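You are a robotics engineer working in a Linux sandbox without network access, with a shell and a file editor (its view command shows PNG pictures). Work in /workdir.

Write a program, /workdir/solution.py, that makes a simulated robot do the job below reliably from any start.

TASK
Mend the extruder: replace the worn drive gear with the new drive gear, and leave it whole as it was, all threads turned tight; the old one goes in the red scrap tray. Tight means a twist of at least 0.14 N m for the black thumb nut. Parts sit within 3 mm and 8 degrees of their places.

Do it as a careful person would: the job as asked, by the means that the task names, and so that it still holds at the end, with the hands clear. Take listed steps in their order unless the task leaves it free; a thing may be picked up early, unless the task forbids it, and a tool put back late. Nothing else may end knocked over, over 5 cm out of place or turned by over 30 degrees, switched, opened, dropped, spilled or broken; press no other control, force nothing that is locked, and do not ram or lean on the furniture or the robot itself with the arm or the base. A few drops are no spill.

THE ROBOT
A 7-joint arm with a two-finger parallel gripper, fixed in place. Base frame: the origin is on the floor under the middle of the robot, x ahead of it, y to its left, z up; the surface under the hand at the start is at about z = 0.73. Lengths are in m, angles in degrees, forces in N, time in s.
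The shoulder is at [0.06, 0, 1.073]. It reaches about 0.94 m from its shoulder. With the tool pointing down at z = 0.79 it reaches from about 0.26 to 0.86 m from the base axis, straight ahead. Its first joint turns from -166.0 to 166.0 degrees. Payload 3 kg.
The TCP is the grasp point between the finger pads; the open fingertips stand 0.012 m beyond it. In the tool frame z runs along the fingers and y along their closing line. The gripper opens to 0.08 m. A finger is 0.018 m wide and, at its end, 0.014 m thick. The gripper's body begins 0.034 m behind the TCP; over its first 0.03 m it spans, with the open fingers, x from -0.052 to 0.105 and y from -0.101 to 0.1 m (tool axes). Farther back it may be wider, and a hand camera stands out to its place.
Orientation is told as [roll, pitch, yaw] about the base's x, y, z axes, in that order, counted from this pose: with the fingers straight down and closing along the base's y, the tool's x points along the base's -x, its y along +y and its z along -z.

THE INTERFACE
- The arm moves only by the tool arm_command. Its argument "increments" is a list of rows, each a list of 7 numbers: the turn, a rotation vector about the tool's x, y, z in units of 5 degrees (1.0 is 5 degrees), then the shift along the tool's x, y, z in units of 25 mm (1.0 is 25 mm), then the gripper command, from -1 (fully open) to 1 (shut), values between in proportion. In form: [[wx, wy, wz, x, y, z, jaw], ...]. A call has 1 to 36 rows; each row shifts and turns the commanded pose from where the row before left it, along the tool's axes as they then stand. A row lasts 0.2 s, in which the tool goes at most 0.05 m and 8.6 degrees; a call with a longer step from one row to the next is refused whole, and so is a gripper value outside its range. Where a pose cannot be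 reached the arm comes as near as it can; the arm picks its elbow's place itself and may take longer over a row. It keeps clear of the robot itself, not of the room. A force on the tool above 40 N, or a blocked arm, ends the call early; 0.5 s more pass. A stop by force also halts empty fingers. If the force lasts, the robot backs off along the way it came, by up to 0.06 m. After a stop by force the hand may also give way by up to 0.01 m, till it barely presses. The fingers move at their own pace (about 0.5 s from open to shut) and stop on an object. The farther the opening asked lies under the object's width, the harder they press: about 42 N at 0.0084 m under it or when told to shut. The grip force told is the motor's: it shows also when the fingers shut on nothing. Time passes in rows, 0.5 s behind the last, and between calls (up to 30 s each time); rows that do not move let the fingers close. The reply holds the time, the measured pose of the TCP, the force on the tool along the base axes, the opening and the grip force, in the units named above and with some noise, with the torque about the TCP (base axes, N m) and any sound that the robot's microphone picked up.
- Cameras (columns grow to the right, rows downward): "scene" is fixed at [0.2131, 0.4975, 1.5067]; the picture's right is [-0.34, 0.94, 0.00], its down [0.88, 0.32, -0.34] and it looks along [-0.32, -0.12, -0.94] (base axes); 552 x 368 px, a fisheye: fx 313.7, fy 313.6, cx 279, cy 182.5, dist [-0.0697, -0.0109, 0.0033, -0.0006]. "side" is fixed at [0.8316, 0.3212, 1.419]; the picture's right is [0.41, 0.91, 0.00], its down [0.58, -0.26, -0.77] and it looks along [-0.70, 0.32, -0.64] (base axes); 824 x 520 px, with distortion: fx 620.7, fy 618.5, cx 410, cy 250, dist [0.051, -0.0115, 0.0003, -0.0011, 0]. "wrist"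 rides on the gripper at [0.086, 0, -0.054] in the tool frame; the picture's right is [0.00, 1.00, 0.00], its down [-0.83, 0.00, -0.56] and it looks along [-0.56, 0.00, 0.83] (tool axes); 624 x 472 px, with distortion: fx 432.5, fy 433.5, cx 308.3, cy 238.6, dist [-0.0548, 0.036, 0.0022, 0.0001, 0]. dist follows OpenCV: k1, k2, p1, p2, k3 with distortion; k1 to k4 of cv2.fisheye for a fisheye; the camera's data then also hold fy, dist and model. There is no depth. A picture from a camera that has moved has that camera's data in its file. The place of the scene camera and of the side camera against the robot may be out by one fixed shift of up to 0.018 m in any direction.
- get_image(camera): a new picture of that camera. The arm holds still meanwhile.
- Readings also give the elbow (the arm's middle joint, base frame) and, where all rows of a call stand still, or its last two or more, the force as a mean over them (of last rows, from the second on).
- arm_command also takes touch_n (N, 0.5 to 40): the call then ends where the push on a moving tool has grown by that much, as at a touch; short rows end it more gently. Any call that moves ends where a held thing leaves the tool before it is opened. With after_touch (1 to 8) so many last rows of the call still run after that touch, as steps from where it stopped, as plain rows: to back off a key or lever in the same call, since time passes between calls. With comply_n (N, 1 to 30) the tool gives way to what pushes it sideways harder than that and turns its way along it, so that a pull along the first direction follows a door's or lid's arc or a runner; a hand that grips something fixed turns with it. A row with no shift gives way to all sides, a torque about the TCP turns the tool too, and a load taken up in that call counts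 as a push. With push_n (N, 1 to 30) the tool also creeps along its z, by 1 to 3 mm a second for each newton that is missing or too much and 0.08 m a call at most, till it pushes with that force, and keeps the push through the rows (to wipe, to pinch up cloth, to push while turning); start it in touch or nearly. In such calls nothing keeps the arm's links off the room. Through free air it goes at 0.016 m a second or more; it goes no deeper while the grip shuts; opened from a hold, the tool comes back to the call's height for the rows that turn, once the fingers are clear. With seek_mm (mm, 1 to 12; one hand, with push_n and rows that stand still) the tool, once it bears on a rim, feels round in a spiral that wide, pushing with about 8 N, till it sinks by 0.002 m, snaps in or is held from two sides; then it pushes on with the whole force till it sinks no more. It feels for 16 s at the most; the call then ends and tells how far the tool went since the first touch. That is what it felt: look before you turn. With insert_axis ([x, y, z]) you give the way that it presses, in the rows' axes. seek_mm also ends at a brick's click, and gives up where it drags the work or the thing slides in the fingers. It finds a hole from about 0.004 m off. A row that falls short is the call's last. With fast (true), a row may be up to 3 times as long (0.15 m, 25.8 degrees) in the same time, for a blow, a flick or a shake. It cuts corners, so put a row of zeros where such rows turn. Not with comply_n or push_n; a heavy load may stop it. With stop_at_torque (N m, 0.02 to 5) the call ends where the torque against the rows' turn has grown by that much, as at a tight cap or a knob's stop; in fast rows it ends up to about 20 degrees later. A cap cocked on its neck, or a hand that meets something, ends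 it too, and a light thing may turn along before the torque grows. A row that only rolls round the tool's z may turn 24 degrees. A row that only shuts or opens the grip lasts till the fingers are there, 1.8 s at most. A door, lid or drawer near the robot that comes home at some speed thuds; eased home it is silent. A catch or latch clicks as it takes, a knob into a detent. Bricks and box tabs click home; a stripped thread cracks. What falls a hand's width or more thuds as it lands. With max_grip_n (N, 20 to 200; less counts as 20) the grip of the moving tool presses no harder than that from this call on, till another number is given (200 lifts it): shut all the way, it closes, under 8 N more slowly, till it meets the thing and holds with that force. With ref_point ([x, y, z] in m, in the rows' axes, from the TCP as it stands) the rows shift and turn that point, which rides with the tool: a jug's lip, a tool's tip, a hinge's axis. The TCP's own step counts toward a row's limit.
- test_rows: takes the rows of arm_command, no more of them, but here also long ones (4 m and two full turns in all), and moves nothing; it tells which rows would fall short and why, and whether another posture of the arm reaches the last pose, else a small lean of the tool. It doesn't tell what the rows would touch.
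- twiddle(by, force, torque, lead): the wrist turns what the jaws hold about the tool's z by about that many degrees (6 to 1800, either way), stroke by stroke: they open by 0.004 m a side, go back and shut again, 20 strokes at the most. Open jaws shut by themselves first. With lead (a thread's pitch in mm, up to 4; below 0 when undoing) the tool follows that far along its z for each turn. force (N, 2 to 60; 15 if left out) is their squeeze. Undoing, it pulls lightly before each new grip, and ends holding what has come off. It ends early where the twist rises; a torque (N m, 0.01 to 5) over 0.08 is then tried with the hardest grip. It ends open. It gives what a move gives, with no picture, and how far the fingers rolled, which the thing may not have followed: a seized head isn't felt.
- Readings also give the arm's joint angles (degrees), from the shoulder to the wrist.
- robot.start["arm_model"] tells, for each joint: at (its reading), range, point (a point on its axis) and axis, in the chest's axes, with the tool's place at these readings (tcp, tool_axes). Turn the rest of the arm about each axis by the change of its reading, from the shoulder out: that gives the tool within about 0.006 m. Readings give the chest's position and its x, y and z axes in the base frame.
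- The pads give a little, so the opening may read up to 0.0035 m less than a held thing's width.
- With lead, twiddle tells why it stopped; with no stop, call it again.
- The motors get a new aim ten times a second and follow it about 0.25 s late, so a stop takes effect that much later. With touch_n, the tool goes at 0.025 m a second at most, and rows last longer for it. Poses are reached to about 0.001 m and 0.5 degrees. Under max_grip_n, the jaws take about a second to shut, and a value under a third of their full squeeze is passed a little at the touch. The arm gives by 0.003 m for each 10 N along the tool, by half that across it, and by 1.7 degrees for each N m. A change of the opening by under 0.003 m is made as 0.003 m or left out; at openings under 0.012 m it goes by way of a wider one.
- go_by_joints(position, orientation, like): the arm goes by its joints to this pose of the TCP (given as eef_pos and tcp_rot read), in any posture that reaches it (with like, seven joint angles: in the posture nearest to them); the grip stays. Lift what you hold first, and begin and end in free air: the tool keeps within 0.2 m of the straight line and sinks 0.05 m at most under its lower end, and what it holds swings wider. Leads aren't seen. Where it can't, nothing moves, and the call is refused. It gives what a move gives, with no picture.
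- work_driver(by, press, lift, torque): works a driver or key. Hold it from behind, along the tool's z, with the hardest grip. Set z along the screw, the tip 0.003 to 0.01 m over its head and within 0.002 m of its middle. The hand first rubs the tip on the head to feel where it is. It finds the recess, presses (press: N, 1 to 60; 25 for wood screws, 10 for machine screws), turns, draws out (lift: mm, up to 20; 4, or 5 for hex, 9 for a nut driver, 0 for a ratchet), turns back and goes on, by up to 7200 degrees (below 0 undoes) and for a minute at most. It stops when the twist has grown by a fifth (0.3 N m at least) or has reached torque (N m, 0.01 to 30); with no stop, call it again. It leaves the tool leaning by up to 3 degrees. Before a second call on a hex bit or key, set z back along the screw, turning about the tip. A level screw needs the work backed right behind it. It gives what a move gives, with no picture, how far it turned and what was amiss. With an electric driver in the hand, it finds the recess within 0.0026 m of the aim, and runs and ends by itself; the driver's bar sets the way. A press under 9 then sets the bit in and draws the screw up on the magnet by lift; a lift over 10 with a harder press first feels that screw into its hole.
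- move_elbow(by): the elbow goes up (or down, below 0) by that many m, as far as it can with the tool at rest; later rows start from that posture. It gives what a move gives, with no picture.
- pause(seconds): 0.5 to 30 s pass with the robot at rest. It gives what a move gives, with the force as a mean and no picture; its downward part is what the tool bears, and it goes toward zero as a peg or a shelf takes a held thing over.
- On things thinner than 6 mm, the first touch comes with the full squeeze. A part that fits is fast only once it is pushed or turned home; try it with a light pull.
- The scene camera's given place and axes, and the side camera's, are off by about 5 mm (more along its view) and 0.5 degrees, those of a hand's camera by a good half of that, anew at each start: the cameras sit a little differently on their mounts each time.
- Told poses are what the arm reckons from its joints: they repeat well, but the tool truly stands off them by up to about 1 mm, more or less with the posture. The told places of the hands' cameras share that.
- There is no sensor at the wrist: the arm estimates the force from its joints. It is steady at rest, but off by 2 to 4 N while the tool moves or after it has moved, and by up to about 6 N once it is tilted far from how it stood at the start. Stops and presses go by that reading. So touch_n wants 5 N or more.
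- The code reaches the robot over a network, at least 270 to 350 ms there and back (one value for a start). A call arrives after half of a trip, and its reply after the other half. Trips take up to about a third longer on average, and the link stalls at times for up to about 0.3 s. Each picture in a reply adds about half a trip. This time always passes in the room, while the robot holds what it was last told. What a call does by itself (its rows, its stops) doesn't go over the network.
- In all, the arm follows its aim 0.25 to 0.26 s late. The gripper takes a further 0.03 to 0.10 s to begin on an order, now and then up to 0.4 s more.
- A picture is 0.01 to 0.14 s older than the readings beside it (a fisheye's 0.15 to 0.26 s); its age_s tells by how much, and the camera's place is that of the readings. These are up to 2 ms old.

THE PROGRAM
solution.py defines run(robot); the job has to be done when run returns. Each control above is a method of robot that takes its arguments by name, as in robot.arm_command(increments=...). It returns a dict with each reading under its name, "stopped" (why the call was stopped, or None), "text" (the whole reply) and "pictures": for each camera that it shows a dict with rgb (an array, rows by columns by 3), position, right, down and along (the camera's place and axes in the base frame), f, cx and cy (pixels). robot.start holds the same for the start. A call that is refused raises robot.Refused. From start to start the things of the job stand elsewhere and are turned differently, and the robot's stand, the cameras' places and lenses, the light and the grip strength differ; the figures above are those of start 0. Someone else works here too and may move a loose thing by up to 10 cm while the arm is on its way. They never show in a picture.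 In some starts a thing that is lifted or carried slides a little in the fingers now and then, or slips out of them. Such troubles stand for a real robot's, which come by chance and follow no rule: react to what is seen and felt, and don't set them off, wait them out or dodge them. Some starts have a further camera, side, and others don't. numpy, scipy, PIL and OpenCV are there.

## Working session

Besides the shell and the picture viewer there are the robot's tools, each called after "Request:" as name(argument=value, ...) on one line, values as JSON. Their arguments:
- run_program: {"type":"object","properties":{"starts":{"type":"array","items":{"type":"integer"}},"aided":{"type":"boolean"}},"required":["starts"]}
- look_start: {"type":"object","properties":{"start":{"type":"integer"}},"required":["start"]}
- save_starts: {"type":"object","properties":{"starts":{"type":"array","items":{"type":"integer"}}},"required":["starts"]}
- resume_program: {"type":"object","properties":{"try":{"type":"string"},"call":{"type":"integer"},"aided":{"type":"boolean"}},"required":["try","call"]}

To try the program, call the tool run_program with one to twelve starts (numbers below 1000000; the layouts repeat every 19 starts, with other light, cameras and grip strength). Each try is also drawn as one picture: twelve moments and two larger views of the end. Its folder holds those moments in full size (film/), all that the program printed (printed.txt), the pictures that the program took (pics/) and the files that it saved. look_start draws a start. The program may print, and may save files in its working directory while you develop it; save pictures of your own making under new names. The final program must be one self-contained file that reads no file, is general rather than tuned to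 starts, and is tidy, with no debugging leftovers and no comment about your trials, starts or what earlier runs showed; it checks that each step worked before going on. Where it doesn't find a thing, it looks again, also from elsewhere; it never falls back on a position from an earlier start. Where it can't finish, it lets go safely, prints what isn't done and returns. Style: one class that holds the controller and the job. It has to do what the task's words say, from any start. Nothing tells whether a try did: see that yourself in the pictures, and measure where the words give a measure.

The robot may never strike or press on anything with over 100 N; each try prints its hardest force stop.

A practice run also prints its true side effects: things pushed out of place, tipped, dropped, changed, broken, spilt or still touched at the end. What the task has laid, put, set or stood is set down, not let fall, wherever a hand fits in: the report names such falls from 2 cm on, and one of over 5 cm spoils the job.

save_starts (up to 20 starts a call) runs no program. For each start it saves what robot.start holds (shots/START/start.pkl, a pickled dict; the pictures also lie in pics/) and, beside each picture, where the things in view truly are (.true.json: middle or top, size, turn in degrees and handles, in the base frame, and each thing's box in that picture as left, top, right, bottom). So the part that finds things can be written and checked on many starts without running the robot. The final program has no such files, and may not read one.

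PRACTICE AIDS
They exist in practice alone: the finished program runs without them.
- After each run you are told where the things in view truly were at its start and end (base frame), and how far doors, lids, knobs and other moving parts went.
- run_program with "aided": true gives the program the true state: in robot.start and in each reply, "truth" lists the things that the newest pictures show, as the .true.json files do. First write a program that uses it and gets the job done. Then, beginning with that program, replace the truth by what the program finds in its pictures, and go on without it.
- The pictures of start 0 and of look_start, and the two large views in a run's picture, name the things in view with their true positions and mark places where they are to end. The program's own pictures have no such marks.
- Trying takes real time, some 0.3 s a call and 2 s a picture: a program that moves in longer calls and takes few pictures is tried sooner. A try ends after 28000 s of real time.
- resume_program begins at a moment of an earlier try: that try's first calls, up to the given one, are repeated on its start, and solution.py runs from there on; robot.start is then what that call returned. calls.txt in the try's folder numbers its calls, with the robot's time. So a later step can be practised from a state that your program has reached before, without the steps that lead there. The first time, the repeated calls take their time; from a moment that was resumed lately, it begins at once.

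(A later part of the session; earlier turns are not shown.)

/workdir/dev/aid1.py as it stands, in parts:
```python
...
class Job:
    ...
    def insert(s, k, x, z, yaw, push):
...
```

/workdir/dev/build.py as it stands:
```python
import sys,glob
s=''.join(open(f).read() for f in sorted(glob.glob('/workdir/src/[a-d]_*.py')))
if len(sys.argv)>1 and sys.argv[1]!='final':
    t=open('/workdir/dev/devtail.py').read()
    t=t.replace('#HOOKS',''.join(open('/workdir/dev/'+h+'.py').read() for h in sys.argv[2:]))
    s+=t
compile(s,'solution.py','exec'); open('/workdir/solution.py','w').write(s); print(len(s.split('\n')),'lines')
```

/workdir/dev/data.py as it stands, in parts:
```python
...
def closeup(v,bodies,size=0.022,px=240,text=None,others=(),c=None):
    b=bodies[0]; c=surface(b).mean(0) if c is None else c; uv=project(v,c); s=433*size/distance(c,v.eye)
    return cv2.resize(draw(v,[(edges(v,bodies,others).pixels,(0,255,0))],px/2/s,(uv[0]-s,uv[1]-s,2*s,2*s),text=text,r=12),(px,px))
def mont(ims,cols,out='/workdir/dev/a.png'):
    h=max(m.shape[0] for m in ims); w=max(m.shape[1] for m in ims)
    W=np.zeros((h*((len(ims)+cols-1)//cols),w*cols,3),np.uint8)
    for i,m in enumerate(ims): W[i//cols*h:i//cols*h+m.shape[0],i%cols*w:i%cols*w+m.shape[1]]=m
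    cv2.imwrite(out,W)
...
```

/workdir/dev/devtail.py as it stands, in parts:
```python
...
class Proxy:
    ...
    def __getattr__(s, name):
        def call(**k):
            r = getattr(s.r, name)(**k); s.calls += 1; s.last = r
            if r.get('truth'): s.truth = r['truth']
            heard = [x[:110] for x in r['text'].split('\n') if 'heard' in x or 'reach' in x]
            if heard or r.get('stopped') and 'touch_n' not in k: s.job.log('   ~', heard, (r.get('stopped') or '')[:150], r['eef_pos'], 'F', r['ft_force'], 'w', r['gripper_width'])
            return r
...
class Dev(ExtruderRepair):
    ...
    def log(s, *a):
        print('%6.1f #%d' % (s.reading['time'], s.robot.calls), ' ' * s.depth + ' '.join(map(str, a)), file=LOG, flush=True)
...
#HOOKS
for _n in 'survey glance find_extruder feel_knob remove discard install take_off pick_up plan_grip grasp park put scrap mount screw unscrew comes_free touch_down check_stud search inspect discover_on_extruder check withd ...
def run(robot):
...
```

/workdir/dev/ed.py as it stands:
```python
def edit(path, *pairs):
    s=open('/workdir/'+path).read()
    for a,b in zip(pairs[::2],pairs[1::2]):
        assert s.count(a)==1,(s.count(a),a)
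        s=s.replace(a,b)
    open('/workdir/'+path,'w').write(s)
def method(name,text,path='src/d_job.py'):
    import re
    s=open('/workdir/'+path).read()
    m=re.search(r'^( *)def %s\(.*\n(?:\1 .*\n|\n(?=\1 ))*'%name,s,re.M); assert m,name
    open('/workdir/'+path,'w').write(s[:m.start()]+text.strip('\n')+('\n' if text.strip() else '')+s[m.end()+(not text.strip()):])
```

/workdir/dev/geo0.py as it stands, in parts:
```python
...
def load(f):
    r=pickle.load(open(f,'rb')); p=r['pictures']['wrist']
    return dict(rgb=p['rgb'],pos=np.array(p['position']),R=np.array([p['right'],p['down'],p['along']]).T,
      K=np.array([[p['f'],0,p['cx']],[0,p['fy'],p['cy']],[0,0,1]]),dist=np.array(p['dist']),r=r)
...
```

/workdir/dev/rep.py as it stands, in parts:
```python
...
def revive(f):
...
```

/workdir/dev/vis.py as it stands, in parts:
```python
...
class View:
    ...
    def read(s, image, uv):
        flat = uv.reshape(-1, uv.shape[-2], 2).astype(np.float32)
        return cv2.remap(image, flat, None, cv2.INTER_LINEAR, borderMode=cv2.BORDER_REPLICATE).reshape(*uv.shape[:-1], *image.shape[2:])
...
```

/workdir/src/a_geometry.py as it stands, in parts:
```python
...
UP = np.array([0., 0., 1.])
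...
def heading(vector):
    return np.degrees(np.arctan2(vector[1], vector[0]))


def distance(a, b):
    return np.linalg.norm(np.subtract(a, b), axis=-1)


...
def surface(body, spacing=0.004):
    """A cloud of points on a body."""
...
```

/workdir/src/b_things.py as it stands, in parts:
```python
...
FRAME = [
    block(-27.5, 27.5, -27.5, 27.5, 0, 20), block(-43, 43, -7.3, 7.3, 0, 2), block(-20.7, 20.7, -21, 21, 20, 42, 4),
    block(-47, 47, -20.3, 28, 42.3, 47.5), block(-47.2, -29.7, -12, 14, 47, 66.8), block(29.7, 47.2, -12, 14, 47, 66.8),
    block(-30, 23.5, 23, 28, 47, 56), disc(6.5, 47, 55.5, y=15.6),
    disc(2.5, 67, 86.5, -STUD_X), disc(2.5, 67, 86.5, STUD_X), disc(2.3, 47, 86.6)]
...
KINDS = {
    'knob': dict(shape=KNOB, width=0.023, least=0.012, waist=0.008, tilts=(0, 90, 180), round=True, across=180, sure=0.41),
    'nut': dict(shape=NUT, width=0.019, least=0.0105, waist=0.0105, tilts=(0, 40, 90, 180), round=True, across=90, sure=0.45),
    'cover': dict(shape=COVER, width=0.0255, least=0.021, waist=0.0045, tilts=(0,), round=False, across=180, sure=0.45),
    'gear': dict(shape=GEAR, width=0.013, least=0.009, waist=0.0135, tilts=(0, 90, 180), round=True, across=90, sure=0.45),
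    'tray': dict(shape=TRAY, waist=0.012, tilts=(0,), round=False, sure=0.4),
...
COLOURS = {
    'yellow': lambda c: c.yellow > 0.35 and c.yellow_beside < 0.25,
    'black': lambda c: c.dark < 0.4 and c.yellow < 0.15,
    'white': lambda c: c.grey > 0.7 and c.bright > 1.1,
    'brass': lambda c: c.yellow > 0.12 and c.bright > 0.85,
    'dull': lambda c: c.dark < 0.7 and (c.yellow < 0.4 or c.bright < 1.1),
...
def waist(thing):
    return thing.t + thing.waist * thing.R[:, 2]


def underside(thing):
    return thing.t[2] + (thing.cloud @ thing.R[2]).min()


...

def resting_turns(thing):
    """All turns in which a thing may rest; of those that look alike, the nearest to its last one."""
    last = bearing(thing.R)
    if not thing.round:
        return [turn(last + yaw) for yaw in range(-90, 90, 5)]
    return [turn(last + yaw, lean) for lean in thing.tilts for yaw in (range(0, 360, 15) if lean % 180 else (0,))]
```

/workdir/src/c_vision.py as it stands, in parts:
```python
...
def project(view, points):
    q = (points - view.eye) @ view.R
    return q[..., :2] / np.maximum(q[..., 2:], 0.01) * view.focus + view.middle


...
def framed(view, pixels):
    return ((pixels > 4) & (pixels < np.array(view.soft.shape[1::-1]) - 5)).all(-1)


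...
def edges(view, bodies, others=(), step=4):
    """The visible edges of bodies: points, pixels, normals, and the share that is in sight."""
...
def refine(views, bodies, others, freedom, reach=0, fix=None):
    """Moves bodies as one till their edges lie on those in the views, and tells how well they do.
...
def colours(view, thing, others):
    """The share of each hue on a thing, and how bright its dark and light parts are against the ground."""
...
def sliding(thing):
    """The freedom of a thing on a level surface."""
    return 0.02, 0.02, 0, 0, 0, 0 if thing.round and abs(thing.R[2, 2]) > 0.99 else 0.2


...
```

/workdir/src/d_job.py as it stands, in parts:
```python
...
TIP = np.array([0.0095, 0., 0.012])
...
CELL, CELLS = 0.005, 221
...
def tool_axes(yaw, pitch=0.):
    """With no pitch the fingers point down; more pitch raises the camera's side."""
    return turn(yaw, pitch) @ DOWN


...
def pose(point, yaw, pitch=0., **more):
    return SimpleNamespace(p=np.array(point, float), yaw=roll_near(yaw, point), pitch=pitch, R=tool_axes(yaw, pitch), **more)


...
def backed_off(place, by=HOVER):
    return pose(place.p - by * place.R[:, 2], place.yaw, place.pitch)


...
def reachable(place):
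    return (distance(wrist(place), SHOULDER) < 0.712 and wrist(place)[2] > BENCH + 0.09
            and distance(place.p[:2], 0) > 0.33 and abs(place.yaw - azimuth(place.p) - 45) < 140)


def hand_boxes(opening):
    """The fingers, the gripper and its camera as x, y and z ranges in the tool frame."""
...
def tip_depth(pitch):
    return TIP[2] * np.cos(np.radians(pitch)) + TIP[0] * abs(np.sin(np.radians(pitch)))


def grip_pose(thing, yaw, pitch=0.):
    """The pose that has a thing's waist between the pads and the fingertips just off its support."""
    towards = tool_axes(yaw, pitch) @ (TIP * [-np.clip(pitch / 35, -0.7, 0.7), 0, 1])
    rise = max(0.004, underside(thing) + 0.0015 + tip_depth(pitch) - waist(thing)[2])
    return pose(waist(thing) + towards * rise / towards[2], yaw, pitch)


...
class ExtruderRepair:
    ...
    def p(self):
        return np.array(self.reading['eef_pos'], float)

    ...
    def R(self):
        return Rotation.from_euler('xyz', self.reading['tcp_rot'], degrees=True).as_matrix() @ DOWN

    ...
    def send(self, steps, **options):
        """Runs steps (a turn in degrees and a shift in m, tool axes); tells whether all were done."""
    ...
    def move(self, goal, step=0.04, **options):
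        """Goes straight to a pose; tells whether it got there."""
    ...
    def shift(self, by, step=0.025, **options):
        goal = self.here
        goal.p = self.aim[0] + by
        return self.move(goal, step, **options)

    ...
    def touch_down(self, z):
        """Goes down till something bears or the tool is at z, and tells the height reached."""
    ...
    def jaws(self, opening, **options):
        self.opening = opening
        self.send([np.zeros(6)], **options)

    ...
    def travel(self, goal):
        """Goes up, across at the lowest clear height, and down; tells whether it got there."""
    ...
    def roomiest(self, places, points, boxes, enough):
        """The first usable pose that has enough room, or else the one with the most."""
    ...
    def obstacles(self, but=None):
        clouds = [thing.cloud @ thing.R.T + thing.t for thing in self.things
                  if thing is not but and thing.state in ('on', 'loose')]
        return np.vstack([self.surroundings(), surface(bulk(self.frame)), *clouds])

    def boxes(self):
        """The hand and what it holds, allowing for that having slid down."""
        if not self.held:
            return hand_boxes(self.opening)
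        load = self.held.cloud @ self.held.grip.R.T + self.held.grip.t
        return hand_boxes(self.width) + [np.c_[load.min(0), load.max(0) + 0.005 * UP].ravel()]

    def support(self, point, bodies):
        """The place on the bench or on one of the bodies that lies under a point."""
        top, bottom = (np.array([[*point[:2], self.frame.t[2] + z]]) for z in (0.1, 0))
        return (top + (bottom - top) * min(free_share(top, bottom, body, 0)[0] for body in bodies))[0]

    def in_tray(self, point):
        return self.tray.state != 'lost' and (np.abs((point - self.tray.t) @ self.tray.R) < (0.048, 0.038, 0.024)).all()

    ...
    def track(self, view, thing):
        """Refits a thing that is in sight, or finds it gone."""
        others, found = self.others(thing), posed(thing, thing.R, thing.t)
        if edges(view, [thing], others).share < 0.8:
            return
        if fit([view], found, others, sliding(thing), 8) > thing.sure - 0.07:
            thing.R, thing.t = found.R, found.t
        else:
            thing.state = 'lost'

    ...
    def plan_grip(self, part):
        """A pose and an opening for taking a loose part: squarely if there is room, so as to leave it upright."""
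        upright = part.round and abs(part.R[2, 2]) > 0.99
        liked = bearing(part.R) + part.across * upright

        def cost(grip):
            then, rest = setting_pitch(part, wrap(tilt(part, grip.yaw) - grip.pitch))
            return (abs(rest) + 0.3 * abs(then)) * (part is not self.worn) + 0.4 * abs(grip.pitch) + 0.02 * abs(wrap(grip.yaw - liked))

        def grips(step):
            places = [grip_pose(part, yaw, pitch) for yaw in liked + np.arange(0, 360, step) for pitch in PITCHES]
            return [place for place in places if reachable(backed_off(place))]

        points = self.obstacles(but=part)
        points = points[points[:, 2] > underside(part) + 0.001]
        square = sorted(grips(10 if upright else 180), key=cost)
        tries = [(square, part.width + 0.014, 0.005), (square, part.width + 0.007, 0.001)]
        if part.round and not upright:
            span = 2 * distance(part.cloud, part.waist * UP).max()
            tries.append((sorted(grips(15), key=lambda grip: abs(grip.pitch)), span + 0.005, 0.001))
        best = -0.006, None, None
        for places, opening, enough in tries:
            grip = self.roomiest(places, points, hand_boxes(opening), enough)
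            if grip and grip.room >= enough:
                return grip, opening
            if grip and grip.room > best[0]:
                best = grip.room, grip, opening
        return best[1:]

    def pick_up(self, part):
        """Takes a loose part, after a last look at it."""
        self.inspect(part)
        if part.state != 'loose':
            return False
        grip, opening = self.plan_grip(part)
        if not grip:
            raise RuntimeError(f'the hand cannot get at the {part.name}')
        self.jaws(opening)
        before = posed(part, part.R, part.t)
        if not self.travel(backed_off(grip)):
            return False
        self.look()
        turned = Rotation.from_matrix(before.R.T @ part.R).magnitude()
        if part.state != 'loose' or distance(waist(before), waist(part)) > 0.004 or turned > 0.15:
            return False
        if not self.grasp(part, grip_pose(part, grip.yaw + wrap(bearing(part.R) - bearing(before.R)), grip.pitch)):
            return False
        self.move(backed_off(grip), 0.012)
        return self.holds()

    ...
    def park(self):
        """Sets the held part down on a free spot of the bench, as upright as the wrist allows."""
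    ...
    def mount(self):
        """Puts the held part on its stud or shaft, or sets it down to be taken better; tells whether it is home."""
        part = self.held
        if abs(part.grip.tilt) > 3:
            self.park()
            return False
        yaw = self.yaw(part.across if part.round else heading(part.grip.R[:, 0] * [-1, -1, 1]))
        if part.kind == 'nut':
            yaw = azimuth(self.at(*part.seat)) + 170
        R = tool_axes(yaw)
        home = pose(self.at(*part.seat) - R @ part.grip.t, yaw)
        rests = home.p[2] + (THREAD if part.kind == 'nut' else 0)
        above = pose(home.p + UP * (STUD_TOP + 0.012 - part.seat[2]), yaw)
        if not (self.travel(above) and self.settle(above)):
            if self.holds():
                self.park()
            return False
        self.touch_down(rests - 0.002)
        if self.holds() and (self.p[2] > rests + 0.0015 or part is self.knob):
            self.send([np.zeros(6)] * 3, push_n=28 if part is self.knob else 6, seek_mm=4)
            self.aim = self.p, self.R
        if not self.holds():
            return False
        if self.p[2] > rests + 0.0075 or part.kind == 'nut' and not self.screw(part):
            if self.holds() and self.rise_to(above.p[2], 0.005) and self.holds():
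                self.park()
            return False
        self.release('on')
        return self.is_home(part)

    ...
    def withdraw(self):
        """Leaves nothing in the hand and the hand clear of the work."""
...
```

View /workdir/dev/a.png

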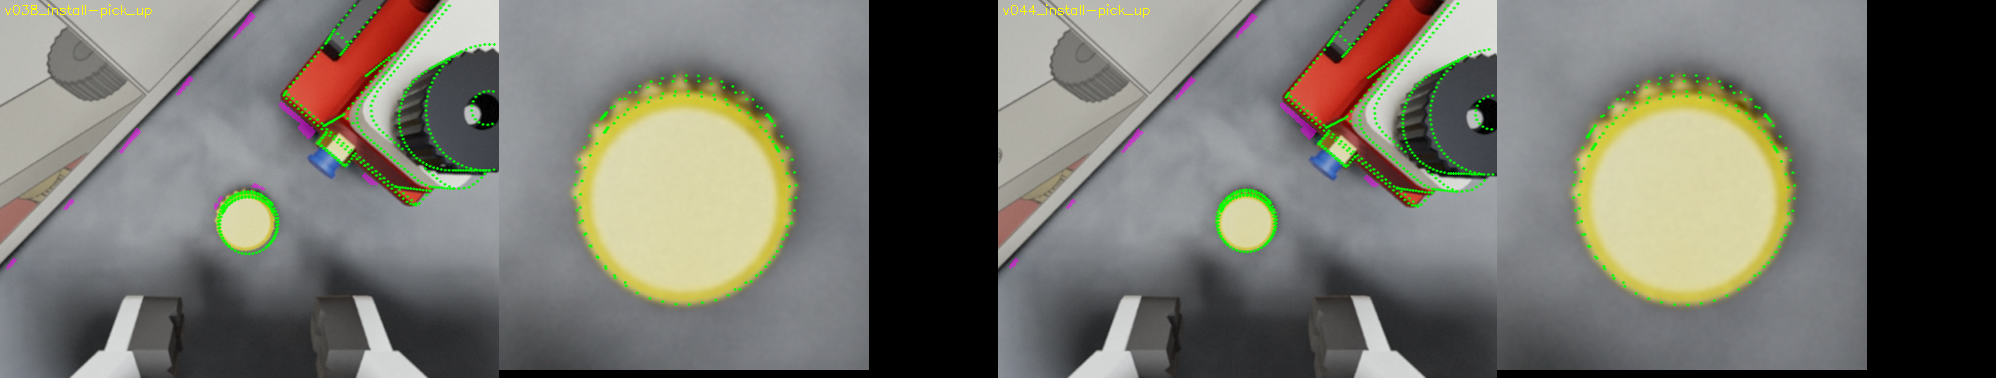

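```bash
cd /workdir && export OMP_NUM_THREADS=1 && cat > /tmp/e4.py <<'E'
import sys; sys.path.insert(0,'dev')
from ed import *
method('fit','''
def coloured(views, thing, others):
    """Whether a thing has its own colour in any view that shows it."""
    looks = (colours(view, thing, others) for view in views if edges(view, [thing], others).share > 0.4)
    return any(look and COLOURS[thing.colour](look) for look in looks)


def fit(views, thing, others, freedom, reach):
    """Fits a thing to views and tells how well it matches in outline, if it does so in colour."""
    return refine(views, [thing], others, freedom, reach) * coloured(views, thing, others)
''','src/c_vision.py')
edit('src/b_things.py',"c.yellow > 0.35 and","c.yellow > 0.25 and")
edit('src/d_job.py',
"""        if fit([view], found, others, sliding(thing), 8) > thing.sure - 0.07:
""","""        score = refine([view], [found], others, sliding(thing), 8)
        # Glare can wash a colour out, so a very good outline is enough.
        if score > thing.sure + 0.07 or score > thing.sure - 0.07 and coloured([view], found, others):
""",
"""        turned = Rotation.from_matrix(before.R.T @ part.R).magnitude()
        if part.state != 'loose' or distance(waist(before), waist(part)) > 0.004 or turned > 0.15:
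            return False
""","""        if part.state != 'loose':
            self.shunned.append(grip)
            return False
        if distance(waist(before), waist(part)) > 0.004 or Rotation.from_matrix(before.R.T @ part.R).magnitude() > 0.15:
            return False
""")
edit('dev/devtail.py',"if heard or r.get('stopped') and 'touch_n' not in k:","if 'its limit' in (r.get('stopped') or ''): print('FORCE', r['time'], s.job.stack[-2:], [x for x in k if x != 'increments'], r['stopped'][:70])\n            if heard or r.get('stopped') and ('touch_n' not in k or 'its limit' in r['stopped']):")
E
python /tmp/e4.py && python - <<'E'
exec(open('/workdir/dev/rep.py').read().split("if __name__")[0])
ims=[]
for f in sorted(glob.glob('runs/032_start100/v*search*'))[:12]:
    j,v,d=revive(f); c=np.array([0.113,0.646,0.743])
    if framed(v,project(v,c)): ims.append(closeup(v,[j.frame],0.06,390,c=c,text=os.path.basename(f)[:4]))
mont(ims[:8],4)
E
```

```text
(no output)
```

View /workdir/dev/a.png

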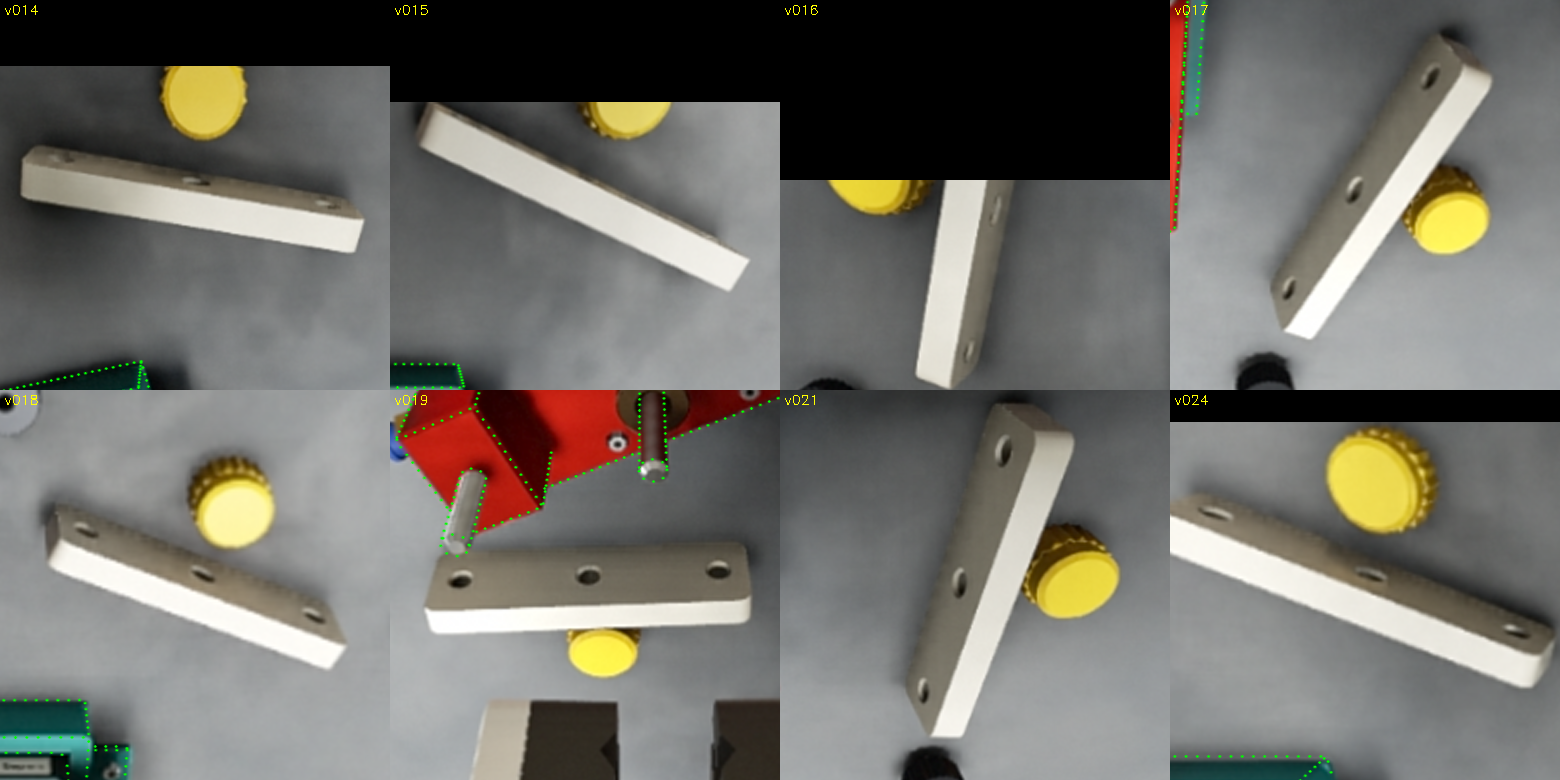

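```bash
cd /workdir && export OMP_NUM_THREADS=1 && cat > /tmp/e5.py <<'E'
import sys; sys.path.insert(0,'dev')
from ed import *
method('turn','''
def turn(yaw, pitch=0., roll=0.):
    return Rotation.from_euler('xyz', [roll, pitch, yaw], degrees=True).as_matrix()
''','src/a_geometry.py')
method('bearing','''
def on_edge(R):
    return abs(R[2, 1]) > 0.9


def bearing(R):
    """The yaw of axes that are either pitched or rolled."""
    return heading(R[:, 0]) if on_edge(R) else heading(R[:, 1]) - 90
''','src/b_things.py')
method('resting_turns','''
def resting_turns(thing):
    """All turns in which a thing may rest; of those that look alike, the nearest to its last one."""
    last = bearing(thing.R)
    if thing.round:
        return [turn(last + yaw, lean) for lean in thing.tilts for yaw in (range(0, 360, 15) if lean % 180 else (0,))]
    stances = [(lean, 0) for lean in thing.tilts] + [(0, 90)] * (thing.kind == 'cover')
    return [turn(last + yaw, *stance) for stance in stances for yaw in range(-90, 90, 5)]
''','src/b_things.py')
edit('src/b_things.py',"waist=0.0045, tilts=(0,)","waist=0.0045, tilts=(0, 16, -16)")
edit('src/d_job.py',
"""        grip, opening = self.plan_grip(part)
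        if not grip:
            raise RuntimeError(f'the hand cannot get at the {part.name}')
""","""        grip, opening = self.plan_grip(part)
        if not grip or on_edge(part.R):
            self.drag(part)
            return False
""",
"""        points = self.obstacles(but=part)
        points = points[points[:, 2] > underside(part) + 0.001]
        square =""","""        points = self.round_about(part)
        square =""",
"best = -0.006, None, None","best = -0.003, None, None",
"""    def boxes(self):
""",'''    def round_about(self, part):
        """The obstacles that stand above the surface on which a part lies."""
        points = self.obstacles(but=part)
        return points[points[:, 2] > underside(part) + 0.001]

    def boxes(self):
''',
"""    def pick_up(self, part):
""",'''    def drag(self, part):
        """Draws a part towards more room under the shut fingertips; one that stands on edge is laid flat by it."""
        points, top = self.round_about(part), np.r_[waist(part)[:2], surface(part)[:, 2].max()]
        ways = [0.025 * turn(bearing(part.R) + yaw)[:, 1] for yaw in range(0, 360, 180 if on_edge(part.R) else 15)]
        way = max(ways, key=lambda way: sum(distance(points[:, :2], (top + share * way)[:2]).min() for share in (0.4, 0.8, 1.2)))
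        places = [pose(top - tool_axes(yaw, pitch) @ (TIP * [-np.sign(pitch), 0, 1]), yaw, pitch)
                  for pitch in PITCHES for yaw in range(0, 360, 15)]
        place = self.roomiest(places, np.vstack([points, points - way]), hand_boxes(0.), 0.004)
        if not place or place.room < -0.003:
            raise RuntimeError(f'the hand cannot get at the {part.name}')
        self.jaws(0.)
        if self.travel(backed_off(place)) and self.move(pose(place.p + 0.006 * UP, place.yaw, place.pitch), 0.01):
            self.touch_down(place.p[2] - 0.003)
            self.shift(way, 0.004, touch_n=15)
            part.t = part.t + 0.7 * way
        self.move(backed_off(self.here), 0.01)

    def pick_up(self, part):
''')
edit('dev/devtail.py',"plan_grip grasp park","plan_grip drag grasp park")
E
python /tmp/e5.py && cat > dev/h_resume.py <<'E'
# resume from a saved picture's state: dev/resume.txt holds the pkl and the first step
def _init(s,robot):
    f,s.first=open('/workdir/dev/resume.txt').read().split(); d=pickle.load(open(f,'rb')); st=dict(d['state'])
    bench=np.unpackbits(st.pop('bench'))[:CELLS*CELLS].reshape(CELLS,CELLS)>0; o=st.pop('origin')
    for k in ('depth','stack','n','first'): st.pop(k,None)
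    vars(s).update(st); s.bench=bench; s.bare=bench.copy(); s.robot=robot; s.reading=robot.start; s.aim=s.p,s.R; s.frame.shape=FRAME
    for th in s.things: vars(th).update(KINDS[th.kind])
    s.cells=o+np.stack(np.meshgrid(np.arange(CELLS)*CELL,np.arange(CELLS)*CELL,[0],indexing='ij'),-1)[:,:,0]
Dev.__init__=_init
def _run(s):
    for step in s.first.split(','):
        verb,name=step.split(':'); getattr(s,verb)(eval('s.'+name)); print(step,'done')
    s.withdraw()
Dev.run=_run
E
grep -n 'picture 43$' runs/032_start61/log.txt; grep -n 'picture 13$\|picture 14$' runs/032_start100/log.txt; echo "$(ls $PWD/runs/032_start61/v043*) install:new" > dev/resume.txt; python dev/build.py dev h_nat h_resume
```

```text
192: 519.5 #297    picture 43
72: 317.9 #171    picture 13
74: 321.2 #174    picture 14
1502 lines
```

Request:
resume_program(try="032_start61", call=297, aided=true)

```text
start 61: the program ran to its end; ended at 826 s after 172 calls; force stops 0; side effects: none; picture: runs/034_start61/film.png
truly, at the start (base frame, m): new drive gear middle [0.59, -0.374, 0.739], turned -28.0 degrees; extruder cover middle [0.533, -0.396, 0.801], turned -99.0 degrees; black thumb nut middle [0.539, -0.357, 0.813], turned -99.0 degrees; black thumb nut middle [0.527, -0.434, 0.813], turned -99.0 degrees; feed knob middle [0.533, -0.396, 0.817], turned -99.0 degrees; worn drive gear middle [0.533, -0.396, 0.786], turned -99.0 degrees; red scrap tray top [0.432, -0.403, 0.734], turned -110.0 degrees; red scrap tray middle [0.432, -0.403, 0.742], turned -110.0 degrees; extruder leaflet middle [0.773, -0.358, 0.863], turned -100.0 degrees
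truly, at the end (base frame, m): new drive gear middle [0.454, -0.393, 0.741], turned -38.0 degrees; extruder cover middle [0.349, -0.527, 0.734], turned 171.0 degrees; black thumb nut middle [0.45, -0.523, 0.737], turned 120.0 degrees; black thumb nut middle [0.413, -0.273, 0.737], turned 125.0 degrees; feed knob middle [0.49, -0.287, 0.739], turned 171.0 degrees; worn drive gear middle [0.434, -0.377, 0.743], turned -95.0 degrees; red scrap tray top [0.43, -0.402, 0.734], turned -111.0 degrees; red scrap tray middle [0.43, -0.402, 0.742], turned -111.0 degrees; extruder leaflet middle [0.773, -0.358, 0.863], turned -100.0 degrees; grey relay middle [0.598, -0.011, 0.753], turned -99.0 degrees; fuse holder middle [0.601, -0.012, 0.738], turned -99.0 degrees; green terminal plug middle [0.651, -0.02, 0.748], turned -99.0 degrees; red fuse middle [0.554, 0.023, 0.749], turned -99.0 degrees
Traceback (most recent call last):
  File "solution.py", line 1499, in run
    try: job.run()
         ~~~~~~~^^
  File "solution.py", line 1492, in _run
    verb,name=step.split(':'); getattr(s,verb)(eval('s.'+name)); print(step,'done')
                               ~~~~~~~~~~~~~~~^^^^^^^^^^^^^^^^^
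  File "solution.py", line 1465, in g
    try: r = f(s, *a, **k)
             ~^^^^^^^^^^^^
  File "solution.py", line 1369, in install
    raise RuntimeError(f'the {part.name} could not be put on')
RuntimeError: the new gear could not be put on

time 826 calls 172 pictures 32 cpu 24
```

```bash
cd /workdir && head -36 runs/034_start61/log.txt | cut -c1-200
```

```text
 519.8 #0 > install new gear
 519.8 #0  > pick_up new gear
 519.8 #0   > inspect new gear
 522.8 #2    picture 0
 526.2 #4    picture 1
 526.2 #4    seen new gear loose [0.4555, -0.3889, 0.7406] tilt 90 yaw 51 | true err [0.5, 0.1, -0.4] tilt 90 yaw -38.0
 526.2 #4   > plan_grip new gear
 526.2 #4   < plan_grip (None, None) 
 526.2 #4   > drag new gear
 532.8 #7    > touch_down 0.7561
 536.1 #9    < touch_down 0.7601 
 540.5 #11  < pick_up False 
 540.5 #11  > pick_up new gear
 540.5 #11   > inspect new gear
 542.1 #13    picture 2
 542.1 #13    track new gear lost [0.4444, -0.4024, 0.7406] tilt 90 yaw 51 | true err [-10.6, -12.4, -0.4] tilt 90 yaw -38.0
 542.1 #13    found new gear loose [0.4558, -0.3896, 0.7406] tilt 90 yaw 50 | true err [0.8, 0.4, -0.4] tilt 90 yaw -38.0
 545.9 #15    picture 3
 545.9 #15    seen new gear loose [0.4557, -0.3896, 0.7406] tilt 90 yaw 51 | true err [0.7, 0.4, -0.4] tilt 90 yaw -38.0
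 545.9 #15   > plan_grip new gear
 545.9 #15   < plan_grip (None, None) 
 545.9 #15   > drag new gear
 552.4 #18    > touch_down 0.7561
 556.0 #20    < touch_down 0.7600 
 560.4 #22  < pick_up False 
 560.4 #22  > pick_up new gear
 560.4 #22   > inspect new gear
 562.0 #24    picture 4
 562.0 #24    track new gear lost [0.4448, -0.4033, 0.7406] tilt 90 yaw 51 | true err [-11.2, -13.3, -0.4] tilt 90 yaw -38.0
 562.0 #24    found new gear loose [0.4558, -0.3895, 0.7406] tilt 90 yaw 52 | true err [-0.2, 0.5, -0.4] tilt 90 yaw -38.0
 565.8 #26    picture 5
 565.8 #26    seen new gear loose [0.456, -0.3895, 0.7406] tilt 90 yaw 51 | true err [0.0, 0.5, -0.4] tilt 90 yaw -38.0
 565.8 #26   > plan_grip new gear
 565.8 #26   < plan_grip (None, None) 
 565.8 #26   > drag new gear
 572.1 #29    > touch_down 0.7561
```

```bash
cd /workdir && python - <<'E'
import sys; sys.path.insert(0,'dev')
from ed import *
edit('src/d_job.py',"self.shift(way, 0.004, touch_n=15)","self.send([np.zeros(6)] * 3, push_n=7)\n            self.aim = self.p, self.R\n            self.shift(way, 0.003, push_n=7)")
edit('dev/devtail.py',"            if 'its limit' in","            if 'push_n' in k: s.job.log('   push', r['eef_pos'], r['ft_force'])\n            if 'its limit' in")
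E
python dev/build.py dev h_nat h_resume
```

```text
1505 lines
```

Request:
resume_program(try="032_start61", call=297, aided=true)

```text
start 61: the program ran to its end; ended at 905 s after 207 calls; force stops 0; side effects: ext scrap was pushed out of place; picture: runs/035_start61/film.png
truly, at the start (base frame, m): new drive gear middle [0.59, -0.374, 0.739], turned -28.0 degrees; extruder cover middle [0.533, -0.396, 0.801], turned -99.0 degrees; black thumb nut middle [0.539, -0.357, 0.813], turned -99.0 degrees; black thumb nut middle [0.527, -0.434, 0.813], turned -99.0 degrees; feed knob middle [0.533, -0.396, 0.817], turned -99.0 degrees; worn drive gear middle [0.533, -0.396, 0.786], turned -99.0 degrees; red scrap tray top [0.432, -0.403, 0.734], turned -110.0 degrees; red scrap tray middle [0.432, -0.403, 0.742], turned -110.0 degrees; extruder leaflet middle [0.773, -0.358, 0.863], turned -100.0 degrees
truly, at the end (base frame, m): new drive gear middle [0.256, -0.642, 0.741], turned -36.0 degrees; extruder cover middle [0.259, -0.723, 0.734], turned 170.0 degrees; black thumb nut middle [0.45, -0.523, 0.737], turned 120.0 degrees; black thumb nut middle [0.413, -0.273, 0.737], turned 125.0 degrees; feed knob middle [0.49, -0.287, 0.739], turned 171.0 degrees; worn drive gear middle [0.238, -0.625, 0.743], turned -92.0 degrees; red scrap tray top [0.234, -0.648, 0.734], turned -110.0 degrees; red scrap tray middle [0.234, -0.648, 0.742], turned -110.0 degrees
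Traceback (most recent call last):
  File "solution.py", line 1502, in run
    try: job.run()
         ~~~~~~~^^
  File "solution.py", line 1495, in _run
    verb,name=step.split(':'); getattr(s,verb)(eval('s.'+name)); print(step,'done')
                               ~~~~~~~~~~~~~~~^^^^^^^^^^^^^^^^^
  File "solution.py", line 1468, in g
    try: r = f(s, *a, **k)
             ~^^^^^^^^^^^^
  File "solution.py", line 1371, in install
    raise RuntimeError(f'the {part.name} could not be put on')
RuntimeError: the new gear could not be put on

time 905 calls 207 pictures 33 cpu 49
```

```bash
cd /workdir && grep -v 'picture\|> inspect\|> plan_grip\|pick_up' runs/035_start61/log.txt | cut -c1-170 | head -44
```

```text
 519.8 #0 > install new gear
 526.2 #4    seen new gear loose [0.4555, -0.3891, 0.7406] tilt 90 yaw 52 | true err [0.5, -0.1, -0.4] tilt 90 yaw -38.0
 526.2 #4   < plan_grip (None, None) 
 526.2 #4   > drag new gear
 532.9 #7    > touch_down 0.7561
 536.3 #9    < touch_down 0.7602 
 536.3 #10       push [0.4582, -0.3862, 0.76] [-0.1, 1.9, 7.9]
 537.9 #11       push [0.4435, -0.4048, 0.7599] [1.5, 1.7, 6.5]
 545.1 #15    track scrap tray lost [0.4321, -0.3995, 0.7422] tilt 0 yaw -112 | true err [10.1, 15.5, 0.2] tilt 0 yaw -111.0
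 545.1 #15    track worn gear lost [0.4357, -0.3743, 0.7435] tilt 0 yaw -100 | true err [9.7, 14.7, 0.5] tilt 0 yaw -94.0
 545.1 #15    found scrap tray loose [0.4201, -0.4145, 0.7422] tilt 0 yaw -111 | true err [-1.9, 0.5, 0.2] tilt 0 yaw -111.0
 545.1 #15    found worn gear loose [0.4262, -0.3895, 0.7435] tilt 0 yaw -100 | true err [0.2, -0.5, 0.5] tilt 0 yaw -94.0
 549.8 #17    seen new gear loose [0.4462, -0.4043, 0.7406] tilt 90 yaw 51 | true err [0.2, -0.3, -0.4] tilt 90 yaw -38.0
 549.8 #17   < plan_grip (None, None) 
 549.8 #17   > drag new gear
 557.1 #20    > touch_down 0.7561
 560.7 #22    < touch_down 0.7601 
 560.7 #23       push [0.4492, -0.4014, 0.76] [1.0, -0.4, 6.0]
 562.2 #24       push [0.4343, -0.42, 0.76] [2.8, 2.6, 7.7]
 569.1 #28    track scrap tray lost [0.4201, -0.4145, 0.7422] tilt 0 yaw -111 | true err [9.1, 15.5, 0.2] tilt 0 yaw -111.0
 569.1 #28    track worn gear lost [0.4263, -0.3894, 0.7435] tilt 0 yaw -100 | true err [11.3, 15.6, 0.5] tilt 0 yaw -94.0
 569.1 #28    found scrap tray loose [0.4096, -0.4296, 0.7422] tilt 0 yaw -111 | true err [-1.4, 0.4, 0.2] tilt 0 yaw -111.0
 569.1 #28    found worn gear loose [0.4158, -0.4047, 0.7435] tilt 0 yaw -100 | true err [0.8, 0.3, 0.5] tilt 0 yaw -94.0
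 573.7 #30    seen new gear loose [0.4355, -0.4198, 0.7406] tilt 90 yaw 51 | true err [0.5, 0.2, -0.4] tilt 90 yaw -38.0
 573.7 #30   < plan_grip (None, None) 
 573.7 #30   > drag new gear
 580.7 #33    > touch_down 0.7561
 582.8 #34    < touch_down 0.7600 
 582.8 #35       push [0.4375, -0.4169, 0.76] [-0.4, 1.0, 7.2]
 584.2 #36       push [0.4235, -0.4355, 0.76] [3.0, 3.4, 7.7]
 591.5 #40    track scrap tray lost [0.4092, -0.4287, 0.7422] tilt 0 yaw -112 | true err [8.2, 17.3, 0.2] tilt 0 yaw -111.0
 591.5 #40    track worn gear lost [0.4158, -0.4047, 0.7435] tilt 0 yaw -100 | true err [10.8, 16.3, 0.5] tilt 0 yaw -94.0
 591.5 #40    found scrap tray loose [0.3995, -0.4454, 0.7422] tilt 0 yaw -111 | true err [-1.5, 0.6, 0.2] tilt 0 yaw -111.0
 591.5 #40    found worn gear loose [0.4056, -0.4205, 0.7435] tilt 0 yaw -100 | true err [0.6, 0.5, 0.5] tilt 0 yaw -94.0
 596.1 #42    seen new gear loose [0.4253, -0.4356, 0.7406] tilt 90 yaw 51 | true err [0.3, 0.4, -0.4] tilt 90 yaw -38.0
 596.1 #42   < plan_grip (None, None) 
 596.1 #42   > drag new gear
 603.4 #45    > touch_down 0.7561
 606.9 #47    < touch_down 0.7602 
 606.9 #48       push [0.4283, -0.433, 0.7601] [-1.1, 0.4, 6.4]
 608.3 #49       push [0.4135, -0.4512, 0.7601] [0.8, 4.1, 7.1]
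 615.3 #53    track scrap tray lost [0.3995, -0.4454, 0.7422] tilt 0 yaw -111 | true err [8.5, 15.6, 0.2] tilt 0 yaw -111.0
 615.3 #53    track worn gear lost [0.4059, -0.4206, 0.7435] tilt 0 yaw -100 | true err [10.9, 15.4, 0.5] tilt 0 yaw -94.0
 615.3 #53    found scrap tray loose [0.3897, -0.4606, 0.7422] tilt 0 yaw -111 | true err [-1.3, 0.4, 0.2] tilt 0 yaw -111.0
```

```bash
cd /workdir && cat > /tmp/e6.py <<'E'
import sys; sys.path.insert(0,'dev')
from ed import *
method('grip_pose','''
def grip_pose(thing, yaw, pitch=0., aside=0.):
    """The pose that has a thing's waist between the pads, or a little aside, and the fingertips just off its support."""
    towards = tool_axes(yaw, pitch) @ (TIP * [-np.clip(pitch / 35, -0.7, 0.7), 0, 1])
    rise = max(0.004, underside(thing) + 0.0015 + tip_depth(pitch) - waist(thing)[2])
    return pose(waist(thing) + towards * rise / towards[2] + aside * turn(yaw)[:, 0], yaw, pitch, aside=aside)
''')
edit('src/d_job.py',
"""        def grips(step):
            places = [grip_pose(part, yaw, pitch) for yaw in liked + np.arange(0, 360, step) for pitch in PITCHES]
            return [place for place in places if reachable(backed_off(place))]
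""","""        def grips(step, order, asides=(0.,)):
            places = [grip_pose(part, liked + yaw, pitch, aside) for aside in asides for yaw in range(0, 360, step)
                      for pitch in PITCHES if abs(pitch) <= 20 or not aside]
            return sorted((place for place in places if reachable(backed_off(place))), key=order)
""",
"""        square = sorted(grips(10 if upright else 180), key=cost)
        tries = [(square, part.width + 0.014, 0.005), (square, part.width + 0.007, 0.001)]
""","""        step, asides = 10 if upright else 180, (0., 0.005, -0.005)
        tries = [((step, cost), part.width + 0.014, 0.005), ((step, cost, asides), part.width + 0.007, 0.001)]
""",
"tries.append((sorted(grips(15), key=lambda grip: abs(grip.pitch)), span + 0.005, 0.001))",
"tries.append(((15, lambda grip: abs(grip.pitch), asides), span + 0.005, 0.001))",
"""        for places, opening, enough in tries:
            grip = self.roomiest(places,""","""        for kind, opening, enough in tries:
            grip = self.roomiest(grips(*kind),""",
"            self.drag(part)\n","            self.make_room(part)\n",
"- bearing(before.R)), grip.pitch)):","- bearing(before.R)), grip.pitch, grip.aside)):",
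"        if abs(part.grip.tilt) > 3:\n","        if abs(part.grip.tilt) > 3 or abs(part.grip.t[0]) > 0.003:\n",
"""    def pick_up(self, part):
""",'''    def make_room(self, part):
        """Frees a part that the jaws can't take as it lies, by moving a neighbour or the part itself."""
        neighbours = [other for other in self.things if other is not part and other is not self.tray and other.state == 'loose'
                      and distance(surface(other), waist(part)).min() < 0.035 and not on_edge(other.R) and self.plan_grip(other)[0]]
        if neighbours:
            if self.pick_up(neighbours[0]):
                self.park()
        elif self.in_tray(waist(part)):
            raise RuntimeError(f'the hand cannot get at the {part.name} in the tray')
        else:
            self.drag(part)

    def pick_up(self, part):
''')
E
python /tmp/e6.py; python dev/build.py dev h_nat h_resume
```

```text
1518 lines
```

Request:
resume_program(try="032_start61", call=297, aided=true)

```text
start 61: the program ran to its end; ended at 570 s after 30 calls; force stops 0; side effects: none; picture: runs/036_start61/film.png
truly, at the start (base frame, m): new drive gear middle [0.59, -0.374, 0.739], turned -28.0 degrees; extruder cover middle [0.533, -0.396, 0.801], turned -99.0 degrees; black thumb nut middle [0.539, -0.357, 0.813], turned -99.0 degrees; black thumb nut middle [0.527, -0.434, 0.813], turned -99.0 degrees; feed knob middle [0.533, -0.396, 0.817], turned -99.0 degrees; worn drive gear middle [0.533, -0.396, 0.786], turned -99.0 degrees; red scrap tray top [0.432, -0.403, 0.734], turned -110.0 degrees; red scrap tray middle [0.432, -0.403, 0.742], turned -110.0 degrees; extruder leaflet middle [0.773, -0.358, 0.863], turned -100.0 degrees
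truly, at the end (base frame, m): new drive gear middle [0.455, -0.389, 0.741], turned -38.0 degrees; extruder cover middle [0.349, -0.527, 0.734], turned 171.0 degrees; black thumb nut middle [0.45, -0.523, 0.737], turned 120.0 degrees; black thumb nut middle [0.413, -0.273, 0.737], turned 125.0 degrees; feed knob middle [0.49, -0.287, 0.739], turned 171.0 degrees; worn drive gear middle [0.481, -0.224, 0.739], turned -124.0 degrees; red scrap tray top [0.431, -0.399, 0.734], turned -111.0 degrees; red scrap tray middle [0.431, -0.399, 0.742], turned -111.0 degrees; extruder leaflet middle [0.773, -0.358, 0.863], turned -100.0 degrees; grey relay middle [0.598, -0.011, 0.753], turned -99.0 degrees; fuse holder middle [0.601, -0.012, 0.738], turned -99.0 degrees; green terminal plug middle [0.651, -0.02, 0.748], turned -99.0 degrees; red fuse middle [0.554, 0.023, 0.749], turned -99.0 degrees
Traceback (most recent call last):
  File "solution.py", line 1515, in run
    try: job.run()
         ~~~~~~~^^
  File "solution.py", line 1508, in _run
    verb,name=step.split(':'); getattr(s,verb)(eval('s.'+name)); print(step,'done')
                               ~~~~~~~~~~~~~~~^^^^^^^^^^^^^^^^^
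  File "solution.py", line 1481, in g
    try: r = f(s, *a, **k)
             ~^^^^^^^^^^^^
  File "solution.py", line 1382, in install
    if self.pick_up(part) and self.mount():
       ~~~~~~~~~~~~^^^^^^
  File "solution.py", line 1481, in g
    try: r = f(s, *a, **k)
             ~^^^^^^^^^^^^
  File "solution.py", line 1127, in pick_up
    self.make_room(part)
    ~~~~~~~~~~~~~~^^^^^^
  File "solution.py", line 1116, in make_room
    raise RuntimeError(f'the hand cannot get at the {part.name} in the tray')
RuntimeError: the hand cannot get at the new gear in the tray

time 570 calls 30 pictures 9 cpu 7
```

```bash
cd /workdir && grep 'seen \|< plan_grip\|< grasp\|> put\|< mount\|drag' runs/036_start61/log.txt | cut -c1-150 | head -24; echo "$(ls $PWD/runs/032_start100/v014*) remove:cover,discard:worn,install:new,install:cover" > dev/resume.txt
```

```text
 526.1 #4    seen new gear loose [0.4559, -0.3889, 0.7406] tilt 90 yaw 51 | true err [0.9, 0.1, -0.4] tilt 90 yaw -38.0
 526.1 #4   < plan_grip (None, None) 
 526.1 #4   < plan_grip (pose([0.4309, -0.375, 0.7517] y10 p0 room -0.0011), 0.0200) 
 535.1 #8     seen worn gear loose [0.4354, -0.3742, 0.7435] tilt 0 yaw -100 | true err [0.4, -0.2, 0.5] tilt 0 yaw -95.0
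 535.1 #8    < plan_grip (pose([0.4304, -0.376, 0.7517] y20 p20 room -0.0005), 0.0200) 
 550.3 #17    < grasp True worn gear held [0.435, -0.3741, 0.7435] tilt 0 yaw -100 | true err [0.0, -0.1, -0.5] tilt 0 yaw -95.0
 554.3 #20    > put pose([0.4755, -0.2234, 0.7483] y-10 p20) 0 0
 569.5 #30    seen new gear loose [0.456, -0.3887, 0.7406] tilt 90 yaw 51 | true err [1.0, 0.3, -0.4] tilt 90 yaw -38.0
 569.5 #30   < plan_grip (None, None) 
```

Request:
resume_program(try="032_start100", call=174, aided=true)

```text
start 100: the program ran to its end; ended at 886 s after 330 calls; force stops 0; side effects: none; picture: runs/037_start100/film.png
truly, at the start (base frame, m): new drive gear middle [0.136, 0.541, 0.739], turned 173.0 degrees; extruder cover middle [0.16, 0.733, 0.801], turned 8.0 degrees; black thumb nut middle [0.121, 0.728, 0.813], turned 8.0 degrees; black thumb nut middle [0.198, 0.739, 0.813], turned 8.0 degrees; feed knob middle [0.16, 0.733, 0.817], turned 8.0 degrees; worn drive gear middle [0.16, 0.733, 0.786], turned 8.0 degrees; red scrap tray top [0.256, 0.671, 0.734], turned 62.0 degrees; red scrap tray middle [0.256, 0.671, 0.742], turned 62.0 degrees
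truly, at the end (base frame, m): new drive gear middle [0.16, 0.734, 0.786], turned 174.0 degrees; extruder cover middle [0.111, 0.661, 0.743], turned -15.0 degrees; black thumb nut middle [0.179, 0.595, 0.737], turned -149.0 degrees; black thumb nut middle [0.029, 0.656, 0.737], turned -142.0 degrees; feed knob middle [0.08, 0.582, 0.739], turned -49.0 degrees; worn drive gear middle [0.256, 0.672, 0.743], turned 23.0 degrees; red scrap tray top [0.256, 0.671, 0.734], turned 62.0 degrees; red scrap tray middle [0.256, 0.671, 0.742], turned 62.0 degrees; extruder leaflet middle [0.246, 0.936, 0.863], turned 2.0 degrees; blue fuse middle [-0.195, 0.638, 0.749], turned 8.0 degrees; grey relay middle [-0.227, 0.682, 0.753], turned 8.0 degrees; fuse holder middle [-0.227, 0.686, 0.738], turned 8.0 degrees; green terminal plug middle [-0.234, 0.736, 0.748], turned 8.0 degrees; red fuse middle [-0.246, 0.631, 0.749], turned 8.0 degrees
336 cover slipped [-48, -49, 104] -> loose [-58, -80, 13] tilt 90 (true 90 err 1)
remove:cover done
discard:worn done
431 new ge slipped [-49, -188, 13] -> loose [-36, -129, 13] tilt 0 (true 0 err 1)
install:new done
Traceback (most recent call last):
  File "solution.py", line 1515, in run
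    try: job.run()
         ~~~~~~~^^
  File "solution.py", line 1508, in _run
    verb,name=step.split(':'); getattr(s,verb)(eval('s.'+name)); print(step,'done')
                               ~~~~~~~~~~~~~~~^^^^^^^^^^^^^^^^^
  File "solution.py", line 1481, in g
    try: r = f(s, *a, **k)
             ~^^^^^^^^^^^^
  File "solution.py", line 1384, in install
    raise RuntimeError(f'the {part.name} could not be put on')
RuntimeError: the cover could not be put on

time 886 calls 330 pictures 61 cpu 44
```

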